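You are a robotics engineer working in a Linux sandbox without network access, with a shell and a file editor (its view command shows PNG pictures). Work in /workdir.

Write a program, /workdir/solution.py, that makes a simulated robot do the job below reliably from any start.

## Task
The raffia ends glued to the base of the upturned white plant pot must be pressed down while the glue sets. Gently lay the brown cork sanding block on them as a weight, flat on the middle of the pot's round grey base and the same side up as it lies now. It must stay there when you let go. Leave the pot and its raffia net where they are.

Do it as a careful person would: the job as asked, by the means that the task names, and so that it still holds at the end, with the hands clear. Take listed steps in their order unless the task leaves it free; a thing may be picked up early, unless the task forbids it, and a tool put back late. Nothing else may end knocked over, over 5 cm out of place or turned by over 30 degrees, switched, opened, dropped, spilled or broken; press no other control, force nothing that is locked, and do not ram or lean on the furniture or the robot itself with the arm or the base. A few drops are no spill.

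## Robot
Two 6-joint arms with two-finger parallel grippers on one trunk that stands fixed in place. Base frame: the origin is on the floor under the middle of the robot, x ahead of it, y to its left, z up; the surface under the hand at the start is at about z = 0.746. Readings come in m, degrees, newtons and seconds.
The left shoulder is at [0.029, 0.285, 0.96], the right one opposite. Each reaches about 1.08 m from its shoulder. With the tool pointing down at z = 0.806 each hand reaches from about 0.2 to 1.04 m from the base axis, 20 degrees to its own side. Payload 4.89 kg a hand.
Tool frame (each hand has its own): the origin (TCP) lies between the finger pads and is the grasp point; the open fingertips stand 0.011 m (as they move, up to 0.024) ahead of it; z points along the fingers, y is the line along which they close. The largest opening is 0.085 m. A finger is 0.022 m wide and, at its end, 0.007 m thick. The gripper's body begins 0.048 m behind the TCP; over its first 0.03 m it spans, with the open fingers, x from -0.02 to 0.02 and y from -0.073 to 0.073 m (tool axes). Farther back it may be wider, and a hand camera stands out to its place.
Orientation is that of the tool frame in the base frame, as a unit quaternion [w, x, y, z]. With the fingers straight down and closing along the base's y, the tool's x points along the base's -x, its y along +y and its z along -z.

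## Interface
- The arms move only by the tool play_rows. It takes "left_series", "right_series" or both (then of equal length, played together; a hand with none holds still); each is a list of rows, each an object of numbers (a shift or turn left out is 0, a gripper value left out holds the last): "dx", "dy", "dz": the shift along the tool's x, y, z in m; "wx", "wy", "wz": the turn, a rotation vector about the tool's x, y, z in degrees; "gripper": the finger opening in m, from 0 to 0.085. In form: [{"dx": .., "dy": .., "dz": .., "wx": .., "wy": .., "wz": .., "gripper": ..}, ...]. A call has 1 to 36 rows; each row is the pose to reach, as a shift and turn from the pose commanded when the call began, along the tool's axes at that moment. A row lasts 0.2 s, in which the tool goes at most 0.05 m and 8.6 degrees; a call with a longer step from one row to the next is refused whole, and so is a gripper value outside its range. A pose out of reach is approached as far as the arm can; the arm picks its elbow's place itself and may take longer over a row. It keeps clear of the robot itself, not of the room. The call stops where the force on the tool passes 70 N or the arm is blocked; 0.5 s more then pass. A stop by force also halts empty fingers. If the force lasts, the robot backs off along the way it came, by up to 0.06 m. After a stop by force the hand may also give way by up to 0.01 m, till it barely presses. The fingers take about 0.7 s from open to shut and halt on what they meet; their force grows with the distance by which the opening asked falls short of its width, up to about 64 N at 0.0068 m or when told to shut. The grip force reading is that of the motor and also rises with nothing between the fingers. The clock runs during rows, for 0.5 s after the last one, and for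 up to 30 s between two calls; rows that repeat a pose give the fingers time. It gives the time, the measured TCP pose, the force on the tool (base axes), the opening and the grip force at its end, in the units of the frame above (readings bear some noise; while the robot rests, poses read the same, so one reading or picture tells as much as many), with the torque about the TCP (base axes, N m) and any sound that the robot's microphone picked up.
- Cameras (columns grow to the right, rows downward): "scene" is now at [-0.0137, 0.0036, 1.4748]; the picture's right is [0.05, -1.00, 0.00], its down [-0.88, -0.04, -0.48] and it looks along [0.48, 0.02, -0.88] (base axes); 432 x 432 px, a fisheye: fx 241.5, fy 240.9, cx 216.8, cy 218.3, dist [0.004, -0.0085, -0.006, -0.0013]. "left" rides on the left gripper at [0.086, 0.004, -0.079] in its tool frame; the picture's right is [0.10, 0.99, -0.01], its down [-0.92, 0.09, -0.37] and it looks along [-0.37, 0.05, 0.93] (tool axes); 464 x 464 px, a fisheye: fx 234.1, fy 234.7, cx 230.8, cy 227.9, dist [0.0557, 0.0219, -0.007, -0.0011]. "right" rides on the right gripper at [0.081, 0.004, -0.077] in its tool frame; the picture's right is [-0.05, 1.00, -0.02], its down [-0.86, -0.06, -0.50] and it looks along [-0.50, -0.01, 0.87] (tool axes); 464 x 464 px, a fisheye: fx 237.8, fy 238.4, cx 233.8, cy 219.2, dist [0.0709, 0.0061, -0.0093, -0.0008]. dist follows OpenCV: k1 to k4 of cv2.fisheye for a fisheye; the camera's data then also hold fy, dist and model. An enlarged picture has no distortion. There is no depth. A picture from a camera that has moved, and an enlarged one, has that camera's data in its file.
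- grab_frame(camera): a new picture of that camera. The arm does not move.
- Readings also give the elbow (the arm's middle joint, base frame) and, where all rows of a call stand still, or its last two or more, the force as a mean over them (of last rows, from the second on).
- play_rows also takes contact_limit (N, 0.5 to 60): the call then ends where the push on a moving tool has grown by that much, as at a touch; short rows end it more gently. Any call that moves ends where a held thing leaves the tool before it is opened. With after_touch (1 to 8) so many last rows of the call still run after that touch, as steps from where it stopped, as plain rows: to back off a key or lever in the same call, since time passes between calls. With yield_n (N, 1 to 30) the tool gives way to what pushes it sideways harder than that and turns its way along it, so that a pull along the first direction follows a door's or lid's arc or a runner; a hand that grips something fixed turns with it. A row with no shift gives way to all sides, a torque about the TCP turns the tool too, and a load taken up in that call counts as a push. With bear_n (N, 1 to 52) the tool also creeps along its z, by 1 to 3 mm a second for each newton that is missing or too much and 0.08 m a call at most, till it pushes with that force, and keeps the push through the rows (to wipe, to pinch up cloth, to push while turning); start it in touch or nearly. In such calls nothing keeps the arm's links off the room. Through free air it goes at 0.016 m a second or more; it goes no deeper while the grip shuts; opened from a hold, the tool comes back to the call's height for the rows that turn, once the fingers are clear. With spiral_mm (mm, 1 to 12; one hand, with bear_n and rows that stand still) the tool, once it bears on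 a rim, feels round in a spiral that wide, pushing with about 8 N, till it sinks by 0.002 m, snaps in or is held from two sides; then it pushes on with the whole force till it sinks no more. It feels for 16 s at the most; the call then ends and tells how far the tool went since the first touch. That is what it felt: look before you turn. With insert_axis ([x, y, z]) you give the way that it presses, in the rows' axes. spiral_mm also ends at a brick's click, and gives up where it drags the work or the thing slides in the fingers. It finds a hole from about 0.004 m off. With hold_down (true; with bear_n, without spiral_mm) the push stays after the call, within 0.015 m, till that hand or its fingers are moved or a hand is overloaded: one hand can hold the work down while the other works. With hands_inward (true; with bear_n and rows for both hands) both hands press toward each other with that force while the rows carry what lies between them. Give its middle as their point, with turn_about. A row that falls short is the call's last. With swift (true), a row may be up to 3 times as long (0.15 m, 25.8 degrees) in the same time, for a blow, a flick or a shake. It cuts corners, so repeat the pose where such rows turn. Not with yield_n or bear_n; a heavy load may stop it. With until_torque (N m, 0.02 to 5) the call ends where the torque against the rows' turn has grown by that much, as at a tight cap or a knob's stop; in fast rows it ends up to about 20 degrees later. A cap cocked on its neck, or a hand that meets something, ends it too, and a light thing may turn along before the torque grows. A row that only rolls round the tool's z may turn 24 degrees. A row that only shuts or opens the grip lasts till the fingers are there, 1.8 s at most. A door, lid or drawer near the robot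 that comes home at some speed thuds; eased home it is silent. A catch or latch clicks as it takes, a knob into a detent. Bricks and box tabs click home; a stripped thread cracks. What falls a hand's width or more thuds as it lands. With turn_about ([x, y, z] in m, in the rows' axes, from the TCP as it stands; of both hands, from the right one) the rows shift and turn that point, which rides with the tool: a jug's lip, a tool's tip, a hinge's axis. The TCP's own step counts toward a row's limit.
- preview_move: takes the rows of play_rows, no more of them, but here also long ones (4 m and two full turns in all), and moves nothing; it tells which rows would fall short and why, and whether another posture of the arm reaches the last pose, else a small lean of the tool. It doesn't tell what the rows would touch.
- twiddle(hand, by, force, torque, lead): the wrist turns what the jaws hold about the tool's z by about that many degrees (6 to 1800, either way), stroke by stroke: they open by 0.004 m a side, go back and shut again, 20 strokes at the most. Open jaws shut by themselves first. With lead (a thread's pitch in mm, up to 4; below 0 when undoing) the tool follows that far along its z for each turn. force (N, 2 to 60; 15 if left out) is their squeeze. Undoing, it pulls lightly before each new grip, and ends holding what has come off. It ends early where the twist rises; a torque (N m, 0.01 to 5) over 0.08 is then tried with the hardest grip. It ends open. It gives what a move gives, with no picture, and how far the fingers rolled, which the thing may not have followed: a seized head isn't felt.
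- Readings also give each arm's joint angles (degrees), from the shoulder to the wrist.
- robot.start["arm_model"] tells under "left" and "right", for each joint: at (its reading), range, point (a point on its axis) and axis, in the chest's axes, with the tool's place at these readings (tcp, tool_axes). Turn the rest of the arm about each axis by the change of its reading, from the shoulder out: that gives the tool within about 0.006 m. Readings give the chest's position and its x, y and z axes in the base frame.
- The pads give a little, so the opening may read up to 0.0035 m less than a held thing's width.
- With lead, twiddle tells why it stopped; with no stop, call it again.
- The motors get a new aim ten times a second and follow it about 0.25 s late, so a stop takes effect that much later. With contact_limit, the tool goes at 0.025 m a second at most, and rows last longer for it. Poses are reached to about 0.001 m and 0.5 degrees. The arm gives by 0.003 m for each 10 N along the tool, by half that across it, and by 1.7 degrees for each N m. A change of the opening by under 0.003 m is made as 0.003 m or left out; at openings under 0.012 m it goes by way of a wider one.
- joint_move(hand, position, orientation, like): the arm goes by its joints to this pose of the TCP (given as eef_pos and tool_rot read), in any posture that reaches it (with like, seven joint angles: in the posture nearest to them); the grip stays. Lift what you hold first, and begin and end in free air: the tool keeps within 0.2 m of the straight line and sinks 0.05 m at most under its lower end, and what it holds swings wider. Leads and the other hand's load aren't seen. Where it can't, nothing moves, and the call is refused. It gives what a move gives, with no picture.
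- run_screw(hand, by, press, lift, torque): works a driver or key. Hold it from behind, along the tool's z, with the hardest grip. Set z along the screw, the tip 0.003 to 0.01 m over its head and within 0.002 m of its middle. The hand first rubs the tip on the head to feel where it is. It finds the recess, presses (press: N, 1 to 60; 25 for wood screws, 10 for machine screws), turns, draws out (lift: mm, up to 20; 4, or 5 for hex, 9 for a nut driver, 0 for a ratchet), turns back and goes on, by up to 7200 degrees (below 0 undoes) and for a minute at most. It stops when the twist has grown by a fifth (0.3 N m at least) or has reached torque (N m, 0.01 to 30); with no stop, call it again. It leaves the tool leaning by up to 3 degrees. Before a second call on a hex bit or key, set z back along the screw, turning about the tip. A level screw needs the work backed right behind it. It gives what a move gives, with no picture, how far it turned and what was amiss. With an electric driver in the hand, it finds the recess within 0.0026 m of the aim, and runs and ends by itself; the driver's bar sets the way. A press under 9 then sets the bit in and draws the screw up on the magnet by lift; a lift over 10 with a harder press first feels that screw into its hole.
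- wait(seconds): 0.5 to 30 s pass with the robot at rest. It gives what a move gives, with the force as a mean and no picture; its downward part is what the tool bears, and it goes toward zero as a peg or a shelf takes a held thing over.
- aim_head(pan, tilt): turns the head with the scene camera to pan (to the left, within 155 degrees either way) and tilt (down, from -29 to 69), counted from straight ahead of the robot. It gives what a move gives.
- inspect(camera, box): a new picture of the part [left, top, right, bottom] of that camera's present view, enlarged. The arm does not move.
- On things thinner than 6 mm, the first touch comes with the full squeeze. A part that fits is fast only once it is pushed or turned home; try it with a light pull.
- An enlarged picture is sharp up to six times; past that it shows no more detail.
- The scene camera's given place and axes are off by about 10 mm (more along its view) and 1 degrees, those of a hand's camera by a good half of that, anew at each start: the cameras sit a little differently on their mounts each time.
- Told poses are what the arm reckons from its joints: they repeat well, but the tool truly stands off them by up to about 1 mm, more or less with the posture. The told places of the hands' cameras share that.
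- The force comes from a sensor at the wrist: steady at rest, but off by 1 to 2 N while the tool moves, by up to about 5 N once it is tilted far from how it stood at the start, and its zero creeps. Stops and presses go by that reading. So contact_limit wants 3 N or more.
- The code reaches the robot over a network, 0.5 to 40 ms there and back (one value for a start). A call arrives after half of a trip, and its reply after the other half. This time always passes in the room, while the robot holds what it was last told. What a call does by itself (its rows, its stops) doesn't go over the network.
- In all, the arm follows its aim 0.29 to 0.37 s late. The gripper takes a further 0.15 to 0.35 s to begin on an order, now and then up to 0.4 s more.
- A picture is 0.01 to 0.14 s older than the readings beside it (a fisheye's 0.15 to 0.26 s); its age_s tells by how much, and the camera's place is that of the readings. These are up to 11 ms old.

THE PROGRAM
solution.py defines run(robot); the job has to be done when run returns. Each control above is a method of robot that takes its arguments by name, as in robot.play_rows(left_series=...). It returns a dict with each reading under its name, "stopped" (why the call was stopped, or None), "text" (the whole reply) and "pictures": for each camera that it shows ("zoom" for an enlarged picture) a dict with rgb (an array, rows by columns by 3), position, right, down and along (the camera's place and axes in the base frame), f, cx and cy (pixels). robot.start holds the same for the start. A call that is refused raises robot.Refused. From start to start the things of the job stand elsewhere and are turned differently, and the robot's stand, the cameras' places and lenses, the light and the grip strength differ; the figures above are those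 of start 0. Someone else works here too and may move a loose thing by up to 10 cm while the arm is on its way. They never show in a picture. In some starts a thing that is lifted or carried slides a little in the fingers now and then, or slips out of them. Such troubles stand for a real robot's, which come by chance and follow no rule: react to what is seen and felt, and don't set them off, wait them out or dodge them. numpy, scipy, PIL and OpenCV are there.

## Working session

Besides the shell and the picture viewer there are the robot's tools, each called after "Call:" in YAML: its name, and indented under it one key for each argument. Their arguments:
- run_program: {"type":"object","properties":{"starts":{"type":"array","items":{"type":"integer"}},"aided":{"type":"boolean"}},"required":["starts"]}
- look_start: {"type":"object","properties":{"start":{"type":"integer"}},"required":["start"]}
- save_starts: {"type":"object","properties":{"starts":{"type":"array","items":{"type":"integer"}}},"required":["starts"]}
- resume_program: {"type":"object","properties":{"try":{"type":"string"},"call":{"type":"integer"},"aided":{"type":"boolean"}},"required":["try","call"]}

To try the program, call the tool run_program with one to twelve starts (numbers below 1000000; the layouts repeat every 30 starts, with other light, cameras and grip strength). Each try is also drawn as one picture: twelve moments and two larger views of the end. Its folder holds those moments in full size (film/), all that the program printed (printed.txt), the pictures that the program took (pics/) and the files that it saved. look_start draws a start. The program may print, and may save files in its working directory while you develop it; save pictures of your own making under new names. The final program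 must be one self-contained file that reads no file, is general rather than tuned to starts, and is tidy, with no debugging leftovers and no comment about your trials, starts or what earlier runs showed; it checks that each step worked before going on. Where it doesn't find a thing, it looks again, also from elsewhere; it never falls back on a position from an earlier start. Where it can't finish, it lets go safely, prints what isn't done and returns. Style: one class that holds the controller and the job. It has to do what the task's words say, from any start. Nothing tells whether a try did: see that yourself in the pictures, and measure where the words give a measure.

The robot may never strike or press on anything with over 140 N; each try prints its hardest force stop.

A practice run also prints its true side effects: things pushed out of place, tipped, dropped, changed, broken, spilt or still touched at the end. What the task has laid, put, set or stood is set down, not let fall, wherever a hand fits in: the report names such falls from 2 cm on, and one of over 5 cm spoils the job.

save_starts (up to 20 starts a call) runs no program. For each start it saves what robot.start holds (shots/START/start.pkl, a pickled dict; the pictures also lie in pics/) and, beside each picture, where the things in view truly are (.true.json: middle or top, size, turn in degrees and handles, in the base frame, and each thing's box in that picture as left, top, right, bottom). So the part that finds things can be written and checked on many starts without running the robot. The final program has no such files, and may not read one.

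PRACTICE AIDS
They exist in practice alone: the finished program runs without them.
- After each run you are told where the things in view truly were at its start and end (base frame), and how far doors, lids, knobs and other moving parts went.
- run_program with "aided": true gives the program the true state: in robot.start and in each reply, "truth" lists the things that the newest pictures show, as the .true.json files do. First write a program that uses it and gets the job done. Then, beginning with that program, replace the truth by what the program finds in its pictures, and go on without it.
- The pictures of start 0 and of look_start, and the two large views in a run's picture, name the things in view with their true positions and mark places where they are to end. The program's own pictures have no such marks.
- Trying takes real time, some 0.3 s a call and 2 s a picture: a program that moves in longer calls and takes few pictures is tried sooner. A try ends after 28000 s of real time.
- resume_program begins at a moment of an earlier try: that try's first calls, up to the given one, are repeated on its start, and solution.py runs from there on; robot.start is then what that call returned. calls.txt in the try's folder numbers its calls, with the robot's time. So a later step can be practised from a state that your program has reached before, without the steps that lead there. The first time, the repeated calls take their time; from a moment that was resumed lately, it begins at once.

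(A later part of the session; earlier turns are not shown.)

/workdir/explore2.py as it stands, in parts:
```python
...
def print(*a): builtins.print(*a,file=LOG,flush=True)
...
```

```bash
cd /workdir && ls && cat vision.py
```

```text
data.py
explore1.py
explore2.py
m.png
m2.png
m3.png
m_left.png
m_right.png
m_scene.png
mont.py
pics
runs
shots
solution.py
start0
summ.py
t1.py
t2.py
t3.py
t4.py
t5.py
vision.py
"""Lay the cork sanding block flat on the middle of the upturned pot's grey base."""
from types import SimpleNamespace

import cv2
import numpy as np
from scipy.ndimage import gaussian_filter1d
from scipy.optimize import least_squares
from scipy.spatial.transform import Rotation

UP = np.array([0.0, 0.0, 1.0])
LEVEL = np.eye(3)

# Rough sizes (m) that guide the search; places and heights are measured.
TABLE_Z = 0.75
BLOCK_SIZE = np.array([0.11, 0.062, 0.03])
POT_HEIGHT = 0.17
POT_RADIUS = 0.115
BASE_RADIUS = 0.056


def unit(vectors):
    return vectors / np.linalg.norm(vectors, axis=-1, keepdims=True)


def turned(yaw):
    return Rotation.from_euler("z", yaw, degrees=True).as_matrix()


def blur(image, sigma):
    return cv2.GaussianBlur(np.float32(image), (0, 0), sigma)


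def sample(image, pixels):
    return cv2.remap(np.float32(image), np.float32(pixels), None, cv2.INTER_LINEAR,
                     borderMode=cv2.BORDER_REPLICATE)


def mean_under(image, mask):
    return cv2.filter2D(np.float32(image), -1, np.float32(mask / mask.sum()))


def square_grid(reach, pitch):
    steps = np.arange(-round(reach / pitch), round(reach / pitch) + 1) * pitch
    return np.stack(np.meshgrid(steps, steps), axis=-1)


def project(picture, points):
    """Pixels at which points show in a fisheye or an enlarged picture."""
    offset = np.asarray(points) - picture["position"]
    x, y, z = (offset @ picture[axis] for axis in ("right", "down", "along"))
    if picture.get("model") == "fisheye":
        radius = np.hypot(x, y) + 1e-12
        angle = np.minimum(np.arctan2(radius, z), 1.4)
        scale = angle * np.polyval([*picture["dist"][::-1], 1.0], angle**2) / radius
    else:
        scale = 1.0 / np.maximum(z, 1e-3)
    return np.stack([picture["cx"] + picture["f"] * scale * x,
                     picture["cy"] + picture.get("fy", picture["f"]) * scale * y], axis=-1)


def redraw(picture, origin, half, pitch, axes=LEVEL):
    """The picture drawn to scale on the x-y plane of `axes` through `origin`."""
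    counts = np.round(np.broadcast_to(half, 2) / pitch).astype(int)
    grid = np.stack(np.meshgrid(*(np.arange(2 * n + 1) for n in counts)), axis=-1)

    def place(cells):
        return origin + (np.asarray(cells) - counts) * pitch @ axes[:, :2].T

    pixels = project(picture, place(grid))
    rgb = sample(picture["rgb"], pixels)
    inside = np.all((pixels > 0) & (pixels < np.array(picture["rgb"].shape[1::-1]) - 1), axis=-1)
    return SimpleNamespace(rgb=rgb, shade=np.log(rgb.mean(axis=2) + 10), place=place,
                           seen=inside & (rgb.max(axis=2) > 15))


def crossing(eyes, targets):
    """The point nearest to the sight lines from `eyes` to `targets`, and their worst miss."""
    across = [LEVEL - np.outer(ray, ray) for ray in unit(np.subtract(targets, eyes))]
    point = np.linalg.solve(sum(across), sum(a @ eye for a, eye in zip(across, eyes)))
    return point, max(np.linalg.norm(a @ (point - eye)) for a, eye in zip(across, eyes))


def mount_error(picture, gap):
    """How far a hand camera sits from its told place, by the outline of the open fingertips.

    The picture's camera data and the result are in the tool frame. None if the outline isn't clear.
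    """
    inner, outer, side, tip = gap / 2, gap / 2 + 0.007, 0.01, 0.011
    outline = np.array([(-side, inner, tip - 0.03), (-side, inner, tip), (side, inner, tip),
                        (side, outer, tip), (side, outer, tip - 0.01)])
    points, normals = [], []
    for corners in (outline, outline * (1, -1, 1)):
        inside = project(picture, corners.mean(axis=0))
        for start, end in zip(corners, corners[1:]):
            count = round(np.linalg.norm(end - start) / 0.002)
            ends = project(picture, [start, end])
            normal = unit((ends[1] - ends[0])[::-1] * (1, -1))
            points.extend(np.linspace(start, end, count + 2)[1:-1])
            normals.extend([normal * np.sign(normal @ (ends.mean(axis=0) - inside))] * count)
    shade = blur(np.log(picture["rgb"].max(axis=2) + 20.0), 0.7)
    error = np.zeros(3)
    for reach, step, width in ((0.0225, 0.0015, 3.0), (0.003, 0.0003, 1.2)):
        steps = np.arange(-reach, reach + step / 2, step)
        guesses = error + np.stack(np.meshgrid(steps, steps, steps), axis=-1).reshape(-1, 3)
        pixels = project(picture, np.array(points) - guesses[:, None])
        out = width * np.array(normals)
        contrast = np.tanh((sample(shade, pixels + out) - sample(shade, pixels - out)) / 0.6).mean(axis=1)
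        error = guesses[contrast.argmax()]
    mount_error.score = contrast.max()  #DBG
    return error if contrast.max() > 0.45 else None


def speckle(shade):
    """Grain that runs in no one direction, at 1 mm a pixel: high on cork, low on wood and edges."""
    gy, gx = np.gradient(blur(shade, 0.8) - blur(shade, 3))
    xx, yy, xy = (blur(product, 3) for product in (gx * gx, gy * gy, gx * gy))
    return np.sqrt(np.maximum((xx + yy) / 2 - np.hypot((xx - yy) / 2, xy), 0))


def brown(plan):
    red, green, blue = np.moveaxis(blur(plan.rgb, 2), 2, 0)
    return (red > 1.15 * blue) & (red > 0.9 * green) & (green > 0.95 * blue) & plan.seen


def spot_block(picture, near, half):
    """Rough middle and yaw of a block-sized patch of brown speckle on the level of `near`, or None."""
    plan = redraw(picture, near, half, 0.001)
    cork = (np.minimum(speckle(plan.shade), 0.02) * brown(plan))[::2, ::2]
    best, found = 0.0035, None
    for yaw in range(0, 180, 5):
        beyond = (np.abs(square_grid(0.09, 0.002) @ turned(yaw)[:2, :2]) - BLOCK_SIZE[:2] / 2).max(axis=-1)
        mean = mean_under(cork, beyond < 0)
        spread = np.sqrt(np.maximum(mean_under(cork**2, beyond < 0) - mean**2, 0))
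        score = mean - mean_under(cork, (beyond > 0.006) & (beyond < 0.02)) - spread / 2
        _, peak, _, cell = cv2.minMaxLoc(score)
        if peak > best:
            best, found = peak, (plan.place(2 * np.array(cell)), float(yaw))
    spot_block.score = best  #DBG
    return found


def outline_block(picture, near, rough_yaw):
    """Middle, yaw, and length and width of the speckled face seen from straight above, or None."""
    fits = []
    for yaw in rough_yaw + np.arange(-7, 7.1, 0.5):
        plan = redraw(picture, near, BLOCK_SIZE[:2] / 2 + 0.02, 0.0005, turned(yaw))
        sharpness, edges = [], []
        for shade in (plan.shade.T, plan.shade):
            strip = shade[:, 55:-55]
            grain = np.abs(gaussian_filter1d(strip, 1.2) - gaussian_filter1d(strip, 8)).mean(axis=1)
            rise = gaussian_filter1d(np.minimum(grain / np.median(grain), 0.8), 2, order=1)
            low, high = rise[:70].argmax(), len(rise) - 70 + rise[-70:].argmin()
            sharpness += [rise[low], -rise[high]]
            edges.append((low, high))
        fits.append((sharpness, plan.place(np.mean(edges, axis=1)), yaw, np.ptp(edges, axis=1) * 0.0005))
    sharpness, middle, yaw, size = max(fits, key=lambda fit: sum(fit[0]))
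    outline_block.score = min(sharpness)  #DBG
    if min(sharpness) < 0.015 or np.any(np.abs(size / BLOCK_SIZE[:2] - 1) > 0.2):
        return None
    return middle, yaw, size


def flecks(picture, middle, axes, half):
    """Places and descriptors of the flecks that the picture shows on a plane."""
    plan = redraw(picture, middle, half, 0.0005, axes)
    grain = blur(plan.shade, 1.0) - blur(plan.shade, 12)
    image = np.uint8(np.clip(128 + 45 * grain / np.sqrt(blur(grain**2, 16) + 0.03**2), 0, 255))
    points, descriptors = cv2.SIFT_create().detectAndCompute(image, np.uint8(plan.seen))
    return plan.place(np.reshape([point.pt for point in points], (-1, 2))), descriptors


def match_face(picture, pattern, middle, axes, half):
    """Middle and axes of the face with the known fleck pattern, sought round a guess, or None."""
    marks, known = pattern
    places, descriptors = flecks(picture, middle, axes, half)
    if len(places) < 20:
        return None
    pairs = [(best.queryIdx, best.trainIdx) for best, second in cv2.BFMatcher().knnMatch(known, descriptors, k=2)
             if best.distance < 0.8 * second.distance]
    if len(pairs) < 20:
        return None
    marks, places = marks[[pair[0] for pair in pairs]], places[[pair[1] for pair in pairs]]
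    warp, agree = cv2.findHomography(marks[:, :2] * 1000, (places - middle) @ axes[:, :2] * 1000, cv2.RANSAC, 1.0)
    if warp is None or agree.sum() < 20:
        return None
    marks, rays = marks[agree.ravel() > 0], unit(places[agree.ravel() > 0] - picture["position"])

    def pose(change):
        return middle + axes @ change[:3], axes @ Rotation.from_rotvec(change[3:]).as_matrix()

    def misfit(change):
        new_middle, new_axes = pose(change)
        return (unit(new_middle + marks @ new_axes.T - picture["position"]) - rays).ravel()

    guess = [*warp[:2, 2] / 1000, 0, 0, 0, np.arctan2(warp[1, 0], warp[0, 0])]
    match_face.score = int(agree.sum())  #DBG
    return pose(least_squares(misfit, guess, loss="soft_l1", f_scale=0.002, x_scale="jac").x)


def spot_base(picture, near, half):
    """Rough middle of a grey disc on a white, netted body, on the level of `near`, or None."""
    top, waist = (redraw(picture, near - drop * UP, half, 0.002) for drop in (0, 0.6 * POT_HEIGHT))
    brightest = np.percentile(picture["rgb"].min(axis=2), 99)

    def tones(plan):
        low, high = plan.rgb.min(axis=2), plan.rgb.max(axis=2)
        neutral = np.clip((low / (high + 1) - 0.58) / 0.14, 0, 1) * plan.seen
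        light = np.clip((low / brightest - 0.62) / 0.14, 0, 1)
        return neutral * (1 - light) * (low > 0.2 * brightest), neutral * light

    (grey, white), (_, body) = tones(top), tones(waist)
    warmth = np.log((waist.rgb[..., 0] + 10) / (waist.rgb[..., 2] + 10))
    net = np.minimum(np.abs(blur(warmth, 0.8) - blur(warmth, 4)) / 0.04, 1)
    radius = np.linalg.norm(square_grid(0.09, 0.002), axis=-1) / BASE_RADIUS
    score = (mean_under(grey, radius < 1) * np.minimum(mean_under(white, (radius > 1) & (radius < 1.5)), 0.5)
             * mean_under(body, radius < 1.2) * mean_under(net, radius < 1.2))
    _, peak, _, cell = cv2.minMaxLoc(score)
    spot_base.score = (peak, cv2.circle(score.copy(), cell, 35, 0, -1).max())  #DBG
    return top.place(cell) if peak > 0.03 else None


def outline_base(picture, near):
    """Middle of the rim where the grey base meets the white pot, on the level of `near`, or None."""
    plan = redraw(picture, near, 0.2, 0.001)
    nominal = BASE_RADIUS / 0.001
    blue = blur(np.log(plan.rgb[..., 2] + 10), 0.8)
    slope = np.stack(np.gradient(blue)[::-1], axis=-1)
    on_edge = (np.linalg.norm(slope, axis=-1) > 0.03) & plan.seen
    edges, outward = np.argwhere(on_edge)[:, ::-1], unit(slope[on_edge])
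    votes = np.zeros_like(blue)
    for radius in np.arange(0.75 * nominal, 1.2 * nominal):
        hits = np.round(edges - radius * outward).astype(int)
        hits = hits[np.all((hits >= 0) & (hits < len(votes)), axis=1)]
        np.add.at(votes, (hits[:, 1], hits[:, 0]), 1)
    neutral = (plan.rgb.min(axis=2) > 0.6 * plan.rgb.max(axis=2)) & plan.seen
    middle = np.array(cv2.minMaxLoc(blur(votes, 2) * blur(neutral, 20))[3], float)

    angles = np.radians(np.arange(0, 360, 2))
    spokes = np.stack([np.cos(angles), np.sin(angles)], axis=1)
    radii = np.arange(0.75 * nominal, 1.3 * nominal, 0.25)
    rise = gaussian_filter1d(np.exp(sample(blue, middle + spokes[:, None] * radii[:, None])), 2, order=1)
    radius = radii[np.median(gaussian_filter1d(rise, 6), axis=0).argmax()]
    rim = middle + spokes * radii[np.where(np.abs(radii - radius) < 5, rise, -np.inf).argmax(axis=1), None]
    fit = least_squares(lambda circle: np.linalg.norm(rim - circle[:2], axis=1) - circle[2],
                        [*middle, radius], loss="cauchy", f_scale=0.7)
    outline_base.score = (np.mean(np.abs(fit.fun) < 1.2), fit.x[2])  #DBG
    return plan.place(fit.x[:2]) if np.mean(np.abs(fit.fun) < 1.2) > 0.55 else None
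```

```bash
cd /workdir && cat explore2.py && cat t5.py && cat data.py && cat mont.py && ls runs
```

```text
import numpy as np, pickle
from scipy.spatial.transform import Rotation as Rot

import builtins
LOG=open('out.txt','w')
def print(*a): builtins.print(*a,file=LOG,flush=True)
def R_of(q): return Rot.from_quat([q[1],q[2],q[3],q[0]]).as_matrix()
def tool(heading, lean):
    return (Rot.from_euler('z',heading,degrees=True)*Rot.from_euler('y',-lean,degrees=True)).as_matrix()@np.diag([1.,-1,-1])
def project(c,P):
    d=np.asarray(P)-c['position']; x,y,z=d@c['right'],d@c['down'],d@c['along']
    r=np.hypot(x,y)+1e-12; t=np.arctan2(r,z); k=c['dist']
    td=t*(1+k[0]*t**2+k[1]*t**4+k[2]*t**6+k[3]*t**8)
    return np.array([c['cx']+c['f']*td*x/r,c['cy']+c['fy']*td*y/r])
class Slip(Exception): pass
class J:
    def __init__(s,robot):
        s.r=robot; s.last=robot.start; s.log=[]; s.T={}
        s.st={h:(np.array(s.last[h+'_eef_pos']),180.,0.) for h in('left','right')}
        s.note(robot.start,'start')
    def note(s,rep,tag):
        for t in rep.get('truth',[]) or []: s.T[t['name']]=t
        s.log.append((tag,rep)); return rep
    def move(s,h,p,hd,ln,step=0.035,grip=None,**kw):
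        p0,h0,l0=s.st[h]; p=np.array(p,float)
        n=int(max(np.linalg.norm(p-p0)/step,(abs(hd-h0)+abs(ln-l0))/7,0))+1
        if n>36:
            s.move(h,(p+p0)/2,(hd+h0)/2,(ln+l0)/2,step,grip,**kw); return s.move(h,p,hd,ln,step,grip,**kw)
        R0=tool(h0,l0); rows=[]
        for i in range(1,n+1):
            a=i/n; d=R0.T@(p-p0)*a; w=Rot.from_matrix(R0.T@tool(h0+a*(hd-h0),l0+a*(ln-l0))).as_rotvec(degrees=True)
            rows.append(dict(zip(('dx','dy','dz','wx','wy','wz'),map(float,[*d,*w]))))
            if grip is not None: rows[-1]['gripper']=grip
        rep=s.r.play_rows(**{h+'_series':rows},**kw); s.st[h]=(p,hd,ln); s.last=rep
        print('move',h,p.round(4),round(hd,1),ln,'->',rep[h+'_eef_pos'],round(np.degrees(Rot.from_matrix(R_of(rep[h+'_tool_rot']).T@tool(hd,ln)).magnitude()),2),rep[h+'_joint angles'],rep['stopped'],rep[h+'_contact_force'],rep[h+'_wrist_torque'],rep[h+'_finger_gap'],rep[h+'_finger_force'],list(rep['pictures']),rep['time_s'])
        if rep['stopped']: print(rep['text'][:400]); s.st[h]=(np.array(rep[h+'_eef_pos']),hd,ln)
        s.log.append(('move',rep))
        if rep['stopped'] and 'left the tool' in rep['stopped']: raise Slip()
        return rep
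    def pic(s,cam,tag):
        return s.note(s.r.grab_frame(camera=cam),tag)['pictures'][cam]
    def zoom(s,cam,c,P,half,tag):
        u,v=project(c,P)
        rep=s.note(s.r.inspect(camera=cam,box=[int(u-half),int(v-half),int(u+half),int(v+half)]),tag)
        

def azim(p,hd,ln):
    W=np.array(p)-.242*tool(hd,ln)[:,2]; d=W[:2]-[.06,.42]
    return np.degrees(np.arctan2(d[1],d[0])+np.arcsin(.134/np.linalg.norm(d)))
def run(robot):
    s=J(robot)
    try: job(s,robot)
    finally: pickle.dump(s.log,open('log.pkl','wb'))
def job(s,robot):
    builtins.print(__import__('cv2').__version__,hasattr(__import__('cv2'),'SIFT_create'))
    c=robot.start['pictures']['left']; cam=R_of(robot.start['left_tool_rot']).T@(c['position']-robot.start['left_eef_pos'])
    robot.aim_head(pan=0,tilt=45)
    s.move('right',[.5,-.38,1.12],180,0); s.move('left',[.5,.38,1.12],180,0)
    c=s.pic('scene','scene'); s.zoom('scene',c,[.68,0,.76],90,'zall')
    B=s.T['sanding block']; P=np.array(s.T['white plant pot base']['top']); b=np.array(B['centre'])
    def pick():
        best=None
        for k in range(-2,5):
            for dv in (0,2,-2,4,-4,6,-6,8,-8):
                hd=B['yaw']+180*k+dv; f=hd-azim(b,hd,30)
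                if 9<f<351:
                    sc=np.cos(np.radians(f))-abs(dv)*.05
                    if best is None or sc>best[0]: best=(sc,hd,f)
        return best[1:]
    hd,f=pick()
    a=azim(P,0,0); hp=a+(25 if f<180 else 335)
    def eye(E,hd): s.move('left',np.array(E)-tool(hd,30)@cam,hd,30)
    s.move('left',[.62,.25,1.1],hp,30)
    fw=np.array([np.cos(np.radians(hp)),np.sin(np.radians(hp)),0])
    eye(P+[0,0,.24]-.1*fw,hp); c=s.pic('left','pot1'); s.zoom('left',c,P,100,'pot1z')
    eye(P+[0,0,.21],hp); c=s.pic('left','pot2'); s.zoom('left',c,P,100,'pot2z')
    s.move('left',[b[0],b[1],P[2]+.1],hp,30)
    for attempt in range(3):
        try:
            fb=np.array([np.cos(np.radians(hd)),np.sin(np.radians(hd)),0])
            eye(b+[0,0,.30]-.06*fb,hd); c=s.pic('left','b1'); s.zoom('left',c,b,110,'b1z')
            B=s.T['sanding block']; b=np.array(B['centre']); hd,f=pick(); print(B)
            eye(b+[0,0,.20],hd); c=s.pic('left','b2'); s.zoom('left',c,b,110,'b2z')
            B=s.T['sanding block']; b=np.array(B['centre']); hd,f=pick(); print(B)
            s.move('left',b+[0,0,.055],hd,30); c=s.pic('left','b3'); print(s.T['sanding block'])
            s.move('left',b+[0,0,.02],hd,30,step=.004,contact_limit=4)
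            s.move('left',b+[0,0,-.01],hd,30,step=.001,contact_limit=3)
            p=s.st['left'][0]; print('touch height over table',p[2]-B['foot_top_z'][0])
            s.move('left',p+[0,0,.011],hd,30)
            s.move('left',p+[0,0,.011],hd,30,grip=.055)
            c=s.pic('left','g0'); print(s.T['sanding block'])
            s.move('left',p+[0,0,.04],hd,30,step=.01)
            c=s.pic('left','g1'); print(s.T['sanding block'])
            off=p[2]+.011-B['foot_top_z'][0]
            hp=a+(25 if f<180 else 335)
            s.move('left',[p[0],p[1],P[2]+.10],hd,30,step=.025)
            s.move('left',P+[0,0,.10]-.15*fw,hp,30,step=.025)
            c=s.pic('left','c1'); s.zoom('left',c,P,70,'c1z'); print(s.T['sanding block'])
            s.move('left',P+[0,0,.10],hp,30,step=.025)
            s.move('left',P+[0,0,off+.02],hp,30,step=.01)
            c=s.pic('left','c2'); print(s.T['sanding block'])
            s.move('left',P+[0,0,off-.015],hp,30,step=.001,contact_limit=3)
            print(robot.wait(seconds=.5)['left_contact_force'])
            c=s.pic('left','c3'); print(s.T['sanding block'])
            break
        except Slip:
            builtins.print('slip',s.st['left']); s.move('left',s.st['left'][0]+[0,0,.02],*s.st['left'][1:],grip=.085); s.pic('left','slip'); s.pic('scene','slips'); B=s.T['sanding block']; builtins.print(B); b=np.array(B['centre']); hd,f=pick()
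    p=s.st['left'][0]
    s.move('left',p,hp,30,grip=.08)
    s.move('left',p+[0,0,.08],hp,30,step=.01)
    c=s.pic('left','end'); print(s.T['sanding block'],P)
    s.move('left',[.6,.35,1.1],hp,30)
    c=s.pic('scene','ends'); s.zoom('scene',c,P,36,'endz')
from vision import *; from data import *
import time,json
np.set_printoptions(precision=1,suppress=True,linewidth=200)
for n,D,B,P in logs():
    M=in_tool(D['start_left']['rep'],'left'); M['rgb']=np.max([D[t]['rgb'] for t in('start_left','pot1','pot2')],0); e=mount_error(M,.0853)
    def fix(t):
        c=dict(D[t]); c['position']=c['position']+ax(c)@ax(M).T@e; return c
    b=np.array(B['centre'])+[0,0,.015]
    r=spot_base(D['zall'],np.array([.85,0,.92]),.5); o=[n,(r-P)[:2]*1000,np.array(spot_base.score)*100]
    E=[];T=[]
    for t in('pot1z','pot2z','pot1','c1'):
        if t in D:
            c=fix(t); q=outline_base(c,r); o+=[np.array(outline_base.score)*[100,1]]; E.append(c['position']); T.append(q)
    p,m=crossing(E[:2],T[:2]); o+=[(p-P)*1000,round(m*1000,1)]
    print(*o)
    if 'end' not in D: continue
    c=fix('b2z'); mid,yaw,size=outline_block(c,*spot_block(c,b,.2)); A=turned(yaw)
    pl,de=flecks(c,mid,A,size/2-.001); pat=((pl-mid)@A,de); o=['     ',len(pl)]
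    for t,g,a in(('b1',mid,A),('b3',mid,A),('g0',mid,A),('c3',P+[0,0,.035],LEVEL),('end',P+[0,0,.035],LEVEL),('endz',P+[0,0,.035],LEVEL)):
        t0=time.time(); r=match_face(fix(t) if t!='endz' else D[t],pat,g,a,.11)
        o+=[t,match_face.score,(r[0]-(b if g is mid else g))*1000,round(np.degrees(np.arccos(r[1][2,2])),1)] if r else [t,None]
    print(*o)
for s in range(16):
    d=pickle.load(open(f'shots/{s}/start.pkl','rb')); o=[s]
    for cam in('scene','left'):
        r=spot_base(d['pictures'][cam],np.array([.85,0,.92]),.5); o+=[None if r is None else r[:2]*1000,np.array(spot_base.score)*100]
    print(*o)
import pickle,glob,numpy as np
def logs():
    for f in sorted(glob.glob('runs/00[34]*/log.pkl')):
        L=pickle.load(open(f,'rb')); T={}; D={}
        for tag,r in L:
            for t in r.get('truth') or []: T.setdefault(t['name'],t)
            if tag=='start':
                for k,v in r['pictures'].items(): D['start_'+k]=dict(v,rep=r)
            elif r['pictures']: D.setdefault(tag,dict(list(r['pictures'].values())[0],rep=r))
        yield f.split('/')[1],D,T['sanding block'],np.array(T['white plant pot base']['top'])
def sheet(rows,name):
    import cv2
    def c(i):
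        i=np.clip(i,0,255).astype(np.uint8)
        return np.dstack([i]*3) if i.ndim==2 else i
    cv2.imwrite(name,np.vstack([np.hstack([cv2.resize(c(i),(240,240),interpolation=cv2.INTER_AREA) for i in r]) for r in rows])[...,::-1])

def in_tool(r,h):
    from scipy.spatial.transform import Rotation
    c=r['pictures'][h]; R=Rotation.from_quat(np.roll(r[h+'_tool_rot'],-1)).as_matrix()
    return dict(c,position=(c['position']-r[h+'_eef_pos'])@R,**{k:c[k]@R for k in('right','down','along')})
def ax(c): return np.stack([c[k] for k in('right','down','along')],1)
import sys
from PIL import Image, ImageDraw
out,cols,size=sys.argv[1],int(sys.argv[2]),int(sys.argv[3]); fs=sys.argv[4:]
M=Image.new('RGB',(size*cols,size*((len(fs)+cols-1)//cols)))
for i,f in enumerate(fs):
    im=Image.open(f).convert('RGB'); im.thumbnail((size,size)) if max(im.size)>size else None
    if max(im.size)<size: im=im.resize((im.size[0]*size//max(im.size),im.size[1]*size//max(im.size)),Image.LANCZOS)
    ImageDraw.Draw(im).text((3,3),f.replace('runs/','').replace('/pics',''),fill=(0,255,255))
    M.paste(im,(i%cols*size,i//cols*size))
M.save(out)
002_start1
003_start0
003_start1
004_start10
004_start12
004_start13
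004_start14
004_start2
004_start3
004_start4
004_start6
004_start9
005_start7
006_start7
007_start7
```

```bash
cd /workdir && ls runs/004_start2 runs/004_start2/pics | head -60; python -c "
import pickle
d=pickle.load(open('shots/0/start.pkl','rb'))
for k,v in d.items():
    if k not in('pictures','text'): print(k,v)
print({k:(v if k!='rgb' else v.shape) for k,v in d['pictures']['left'].items()})
"; cat shots/0/pics/000_scene.true.json | head -c 2500
```

```text
runs/004_start2:
calls.txt
film
film.png
log.pkl
out.txt
pics
printed.txt
solution.py

runs/004_start2/pics:
000_left.json
000_left.png
000_right.json
000_right.png
000_scene.json
000_scene.png
004_scene.json
004_scene.png
005_zoom.json
005_zoom.png
009_left.json
009_left.png
010_zoom.json
010_zoom.png
012_left.json
012_left.png
013_zoom.json
013_zoom.png
017_left.json
017_left.png
018_zoom.json
018_zoom.png
020_left.json
020_left.png
021_zoom.json
021_zoom.png
024_left.json
024_left.png
030_left.json
030_left.png
032_left.json
032_left.png
036_left.json
036_left.png
037_zoom.json
037_zoom.png
041_left.json
041_left.png
044_left.json
044_left.png
048_left.json
048_left.png
051_scene.json
051_scene.png
052_zoom.json
052_zoom.png
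stopped None
time_s 0.0
left_eef_pos [0.5329, 0.1744, 1.1682]
left_tool_rot [0.0, 0.0, 1.0, 0.0]
left_contact_force [0.0, 0.0, 0.0]
left_wrist_torque [0.0, 0.0, 0.0]
left_finger_gap 0.0853
left_finger_force 0.1
left_joint angles [12.9, 3.3, 0.0, 82.9, 86.2, 90.0, 12.9]
left_elbow [0.0819, 0.408, 1.3841]
right_eef_pos [0.6054, -0.3176, 1.1244]
right_tool_rot [0.0, 0.001, 1.0, 0.0]
right_contact_force [0.0, 0.0, 0.0]
right_wrist_torque [0.0, 0.0, 0.0]
right_finger_gap 0.0853
right_finger_force 0.1
right_joint angles [-3.3, 6.3, 0.0, 86.0, 92.4, 90.0, -3.2]
right_elbow [0.1071, -0.416, 1.382]
chest position [0.0002, -0.0001, 0.96]
chest axes [[1.0, -0.0003, 0.0], [0.0003, 1.0, 0.0], [0.0, 0.0, 1.0]]
head pan, tilt [2.9, 61.4]
arm_model {'left': {'at': [12.86, 3.28, 0.0, 82.92, 86.22, 90.0, 12.86], 'range': [[-170.0, 170.0], [-95.0, 112.0], [0.0, 0.0], [2.0, 164.0], [-66.0, 273.0], [-170.0, 170.0], [-175.0, 175.0]], 'point': [[0.06, 0.42, 0.0], [0.0293, 0.2855, 0.0], [0.0293, 0.2855, 0.0], [0.0822, 0.4078, 0.4243], [0.4635, 0.3207, 0.4502], [0.4352, 0.1969, 0.4502], [0.5327, 0.1746, 0.3503]], 'axis': [[0.0, 0.0, -1.0], [0.2226, 0.9749, 0.0], [0.0, 0.0, 0.0], [0.2226, 0.9749, 0.0], [-0.2226, -0.9749, 0.0], [0.9749, -0.2226, 0.0002], [-0.0002, 0.0001, 1.0]], 'slides': [False, False, False, False, False, False, False], 'tcp': [0.5328, 0.1746, 0.2082], 'tool_axes': [[-1.0, 0.0001, -0.0002], [0.0001, 1.0, -0.0001], [0.0002, -0.0001, -1.0]]}, 'right': {'at': [-3.32, 6.33, 0.0, 86.01, 92.38, 89.97, -3.23], 'range': [[-170.0, 170.0], [-95.0, 112.0], [0.0, 0.0], [2.0, 164.0], [-66.0, 273.0], [-170.0, 170.0], [-175.0, 175.0]], 'point': [[0.06, -0.42, 0.0], [0.068, -0.2822, 0.0], [0.068, -0.2822, 0.0], [0.1072, -0.4157, 0.4224], [0.4982, -0.4384, 0.4064], [0.5056, -0.3116, 0.4064], [0.6055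, -0.3174, 0.3064]], 'axis': [[0.0, 0.0, 1.0], [0.0579, 0.9983, 0.0], [0.0, 0.0, 0.0], [0.0579, 0.9983, 0.0], [-0.0579, -0.9983, 0.0], [-0.9983, 0.0579, -0.0006], [0.0006, 0.0005, -1.0]], 'slides': [False, False, False, False, False, False, False], 'tcp': [0.6055, -0.3173, 0.1644], 'tool_axes': [[-1.0, 0.0016, -0.0006], [0.0016, 1.0, 0.0005], [0.0006, 0.0005, -1.0]]}}
{'position': array([0.4465, 0.1768, 1.2483]), 'right': array([-0.1062,  0.9943,  0.0113]), 'down': array([0.9238, 0.0944, 0.3711]), 'along': array([ 0.3679,  0.0498, -0.9285]), 'f': 234.1, 'cx': 230.8, 'cy': 227.9, 'fy': 234.7, 'dist': array([ 0.0557,  0.0219, -0.007 , -0.0011]), 'model': 'fisheye', 'age_s': 0.188, 'rgb': (464, 464, 3)}
{"time_s": 0.0, "things": [{"name": "sanding block", "centre": [0.509, -0.119, 0.761], "size": [0.11, 0.062, 0.03], "yaw": -178.0, "tilt": 0, "foot_top_z": [0.746, 0.776], "box": [247, 180, 267, 208]}, {"name": "white plant pot base", "top": [0.884, 0.115, 0.917], "size": [0.07, 0.07], "yaw": -87.0}, {"name": "wooden pressing stick", "centre": [0.686, -0.281, 0.751], "size": [0.15, 0.02, 0.011], "yaw": 30.0, "tilt": 0, "foot_top_z": [0.746, 0.757], "box": [281, 152, 304, 176]}, {"name": "raffia tail", "centre": [0.806, 0.116, 0.864], "corners": [[0.848, 0.204, 0.933], [0.825, 0.193, 0.9], [0.789, 0.058, 0.817], [0.81, 0.041, 0.769]], "top_z": 0.933}, {"name": "raffia tail", "centre": [0.801, 0.154, 0.853], "corners": [[0.838, 0.241, 0.932], [0.831, 0.239, 0.911], [0.785, 0.07, 0.786], [0.796, 0.059, 0.769]], "top_z": 0.932, "box": [168, 102, 214, 139]}, {"name": "raffia tail", "centre": [0.785, 0.194, 0.837], "corners": [[0.807, 0.117, 0.904], [0.762, 0.293, 0.748], [0.762, 0.293, 0.748], [0.807, 0.117, 0.904]], "top_z": 0.909, "box": [162, 111, 200, 147]}, {"name": "raffia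 tail", "centre": [0.808, 0.118, 0.861], "corners": [[0.877, 0.133, 0.92], [0.798, 0.174, 0.769], [0.777, 0.117, 0.835], [0.825, 0.088, 0.921]], "top_z": 0.923, "box": [190, 99, 208, 137]}, {"name": "raffia tail", "centre": [0.829, 0.186, 0.866], "corners": [[0.872, 0.215, 0.905], [0.837, 0.22, 0.788], [0.793, 0.184, 0.841], [0.815, 0.146, 0.92]], "top_z": 0.943, "box": [178, 98, 193, 130]}, {"name": "raffia tail", "centre": [0.823, 0.1, 0.868], "corners": [[0.86, 0.216, 0.871], [0.86, 0.216, 0.871], [0.816, 0.029, 0.821], [0.856, 0.014, 0.769]], "top_z": 0.919, "box": [182, 106, 226, 130]}, {"name": "raffia tail", "centre": [0.813, 0.204, 0.846], "corners": [[0.848, 0.286, 0.867], [0.848, 0.286, 0.867], [0.783, 0.089, 0.769], [0.783, 0.089, 0.769]], "top_z": 0.916, "box": [161, 104, 206, 141]}, {"name": "art brush", "centre": [0.666, -0.533, 0.751], "size": [0.225, 0.009, 0.01], "yaw": 81.0, "tilt": 0, "foot_top_z": [0.746, 0.756], "box": [322, 165, 366, 179]}, {"name": "spare raffia strand", "centre": [0.79, -0.446, 0.747], "corners": [[0.792, -0.291, 0.747], [0.792, -0.291, 0.747], [0.788, -0.602, 0.747], [0.788, -0.602, 0.747]], "top_z": 0.747, "box": [291, 146, 350, 155]}, {"name": "raffia tail", "centre": [0.864, 0.094, 0.877], "corners": [[1.003, 0.131, 0.873], [0.781, 0.129, 0.769], [0.782, 0.08, 0.828], [1.003, 0.131, 0.873]], "top_z": 0.922, "box": [199, 90, 213, 139]}]}
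```

View /workdir/start0/pics/000_scene.png

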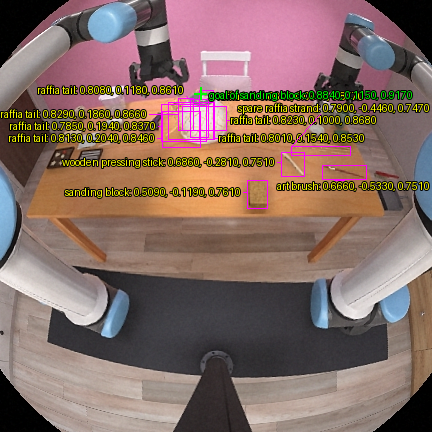

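```bash
cd /workdir && python mont.py m.png 4 340 runs/004_start2/pics/{005_zoom,009_left,010_zoom,013_zoom,017_left,021_zoom,024_left,030_left,036_left,044_left,048_left,052_zoom}.png; cat runs/004_start2/calls.txt | cut -c1-150 | head -60
```

```text
1 1.3 s aim_head
2 3.2 s play_rows
3 4.4 s play_rows
4 4.4 s grab_frame
5 4.5 s inspect
6 10.9 s play_rows
7 13.4 s play_rows
8 13.4 s grab_frame
9 13.4 s inspect
10 14.7 s play_rows
11 14.8 s grab_frame
12 14.8 s inspect
13 17.2 s play_rows
14 19.7 s play_rows
15 19.7 s grab_frame
16 19.8 s inspect
17 21.2 s play_rows
18 21.2 s grab_frame
19 21.3 s inspect
20 22.4 s play_rows
21 22.4 s grab_frame
22 24.9 s play_rows
23 30.3 s play_rows
24 31.1 s play_rows
25 33.2 s play_rows
26 33.3 s grab_frame
27 34.5 s play_rows
28 34.6 s grab_frame
29 37.0 s play_rows
30 39.5 s play_rows
31 39.5 s grab_frame
32 39.5 s inspect
33 41.6 s play_rows
34 43.5 s play_rows
35 43.5 s grab_frame
36 46.6 s play_rows
37 47.6 s wait
38 47.6 s grab_frame
39 48.9 s play_rows
40 51.1 s play_rows
41 51.2 s grab_frame
42 54.5 s play_rows
43 54.5 s grab_frame
44 54.5 s inspect
```

View /workdir/m.png

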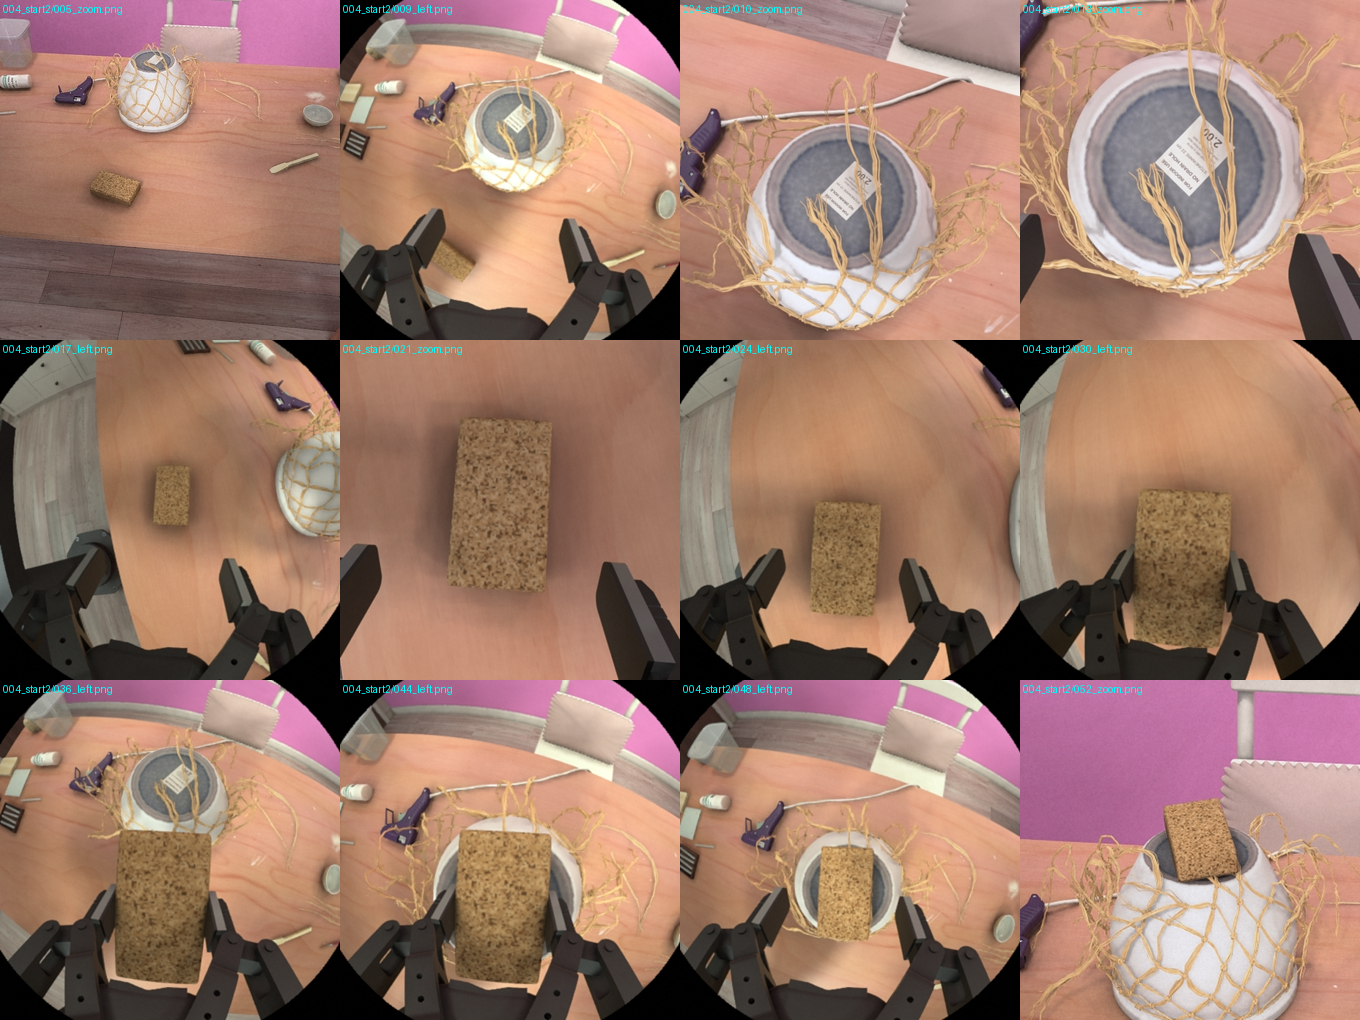

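```bash
cd /workdir && python -c "
import json,pickle,numpy as np
for s in range(16):
    T={}
    for c in('scene','left','right'):
        for t in json.load(open(f'shots/{s}/pics/000_{c}.true.json'))['things']: T.setdefault(t['name'],t)
    d=pickle.load(open(f'shots/{s}/start.pkl','rb'))
    B=T.get('sanding block');P=T.get('white plant pot base')
    b=np.array(B['centre']); 
    o=sorted((round(float(np.linalg.norm(np.array(t.get('centre',t.get('top')))[:2]-b[:2])),2),n) for n,t in T.items() if n not in('sanding block','raffia tail'))
    print(s,B['centre'],B['yaw'],B['size'],P and (P['top'],P['yaw']),o[:2],d['left_eef_pos'],d['right_eef_pos'])
"; python mont.py m.png 4 340 runs/004_start{2,3,4,6,9,10,12,13,14}/pics/013_zoom.png runs/003_start{0,1}/pics/013_zoom.png
```

```text
0 [0.509, -0.119, 0.761] -178.0 [0.11, 0.062, 0.03] ([0.884, 0.115, 0.917], -87.0) [(0.24, 'wooden pressing stick'), (0.43, 'spare raffia strand')] [0.5329, 0.1744, 1.1682] [0.6054, -0.3176, 1.1244]
1 [0.718, -0.102, 0.761] -78.0 [0.11, 0.062, 0.03] ([0.95, 0.077, 0.917], -93.0) [(0.29, 'white plant pot base')] [0.5343, 0.1682, 1.1365] [0.5289, -0.1848, 1.1559]
2 [0.597, 0.141, 0.771] 69.0 [0.11, 0.062, 0.03] ([0.924, 0.057, 0.926], -95.0) [(0.34, 'white plant pot base'), (0.48, 'wooden pressing stick')] [0.5825, 0.4155, 1.0874] [0.5971, -0.1967, 1.106]
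3 [0.518, 0.184, 0.775] 25.0 [0.11, 0.062, 0.03] ([0.893, 0.127, 0.931], -91.0) [(0.38, 'white plant pot base'), (0.5, 'wooden pressing stick')] [0.524, 0.3217, 1.1623] [0.5578, -0.0594, 1.0872]
4 [0.579, 0.2, 0.77] 5.0 [0.11, 0.062, 0.03] ([0.875, 0.111, 0.926], -91.0) [(0.31, 'white plant pot base'), (0.45, 'glue stick')] [0.6591, 0.4346, 1.0833] [0.47, -0.0649, 1.1191]
5 [0.641, 0.055, 0.768] -22.0 [0.11, 0.062, 0.03] ([0.883, 0.09, 0.924], -90.0) [(0.24, 'white plant pot base')] [0.4993, 0.2537, 1.1219] [0.5251, -0.1968, 1.1743]
6 [0.65, -0.176, 0.764] 88.0 [0.11, 0.062, 0.03] ([0.9, 0.172, 0.92], -87.0) [(0.11, 'wooden pressing stick'), (0.26, 'spare raffia strand')] [0.5344, 0.2897, 1.121] [0.6179, -0.2229, 1.0788]
7 [0.635, -0.09, 0.769] -21.0 [0.11, 0.062, 0.03] ([0.84, 0.2, 0.925], -84.0) [(0.19, 'wooden pressing stick'), (0.31, 'spare raffia strand')] [0.5007, 0.2517, 1.1708] [0.6232, -0.2322, 1.1261]
8 [0.633, 0.097, 0.771] -101.0 [0.11, 0.062, 0.03] ([0.928, 0.037, 0.927], -91.0) [(0.3, 'white plant pot base'), (0.46, 'wooden pressing stick')] [0.5065, 0.2398, 1.0865] [0.5327, -0.1748, 1.1024]
9 [0.514, 0.066, 0.76] 168.0 [0.11, 0.062, 0.03] ([0.865, 0.034, 0.916], -97.0) [(0.35, 'white plant pot base')] [0.5611, 0.2306, 1.1653] [0.5106, -0.2308, 1.1702]Traceback (most recent call last):
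  File "<string>", line 6, in <module>
    for t in json.load(open(f'shots/{s}/pics/000_{c}.true.json'))['things']: T.setdefault(t['name'],t)
                       ~~~~^^^^^^^^^^^^^^^^^^^^^^^^^^^^^^^^^^^^^
FileNotFoundError: [Errno 2] No such file or directory: 'shots/10/pics/000_scene.true.json'
Traceback (most recent call last):
  File "/workdir/mont.py", line 6, in <module>
    im=Image.open(f).convert('RGB'); im.thumbnail((size,size)) if max(im.size)>size else None
       ~~~~~~~~~~^^^
FileNotFoundError: [Errno 2] No such file or directory: 'runs/004_start3/pics/013_zoom.png'
```

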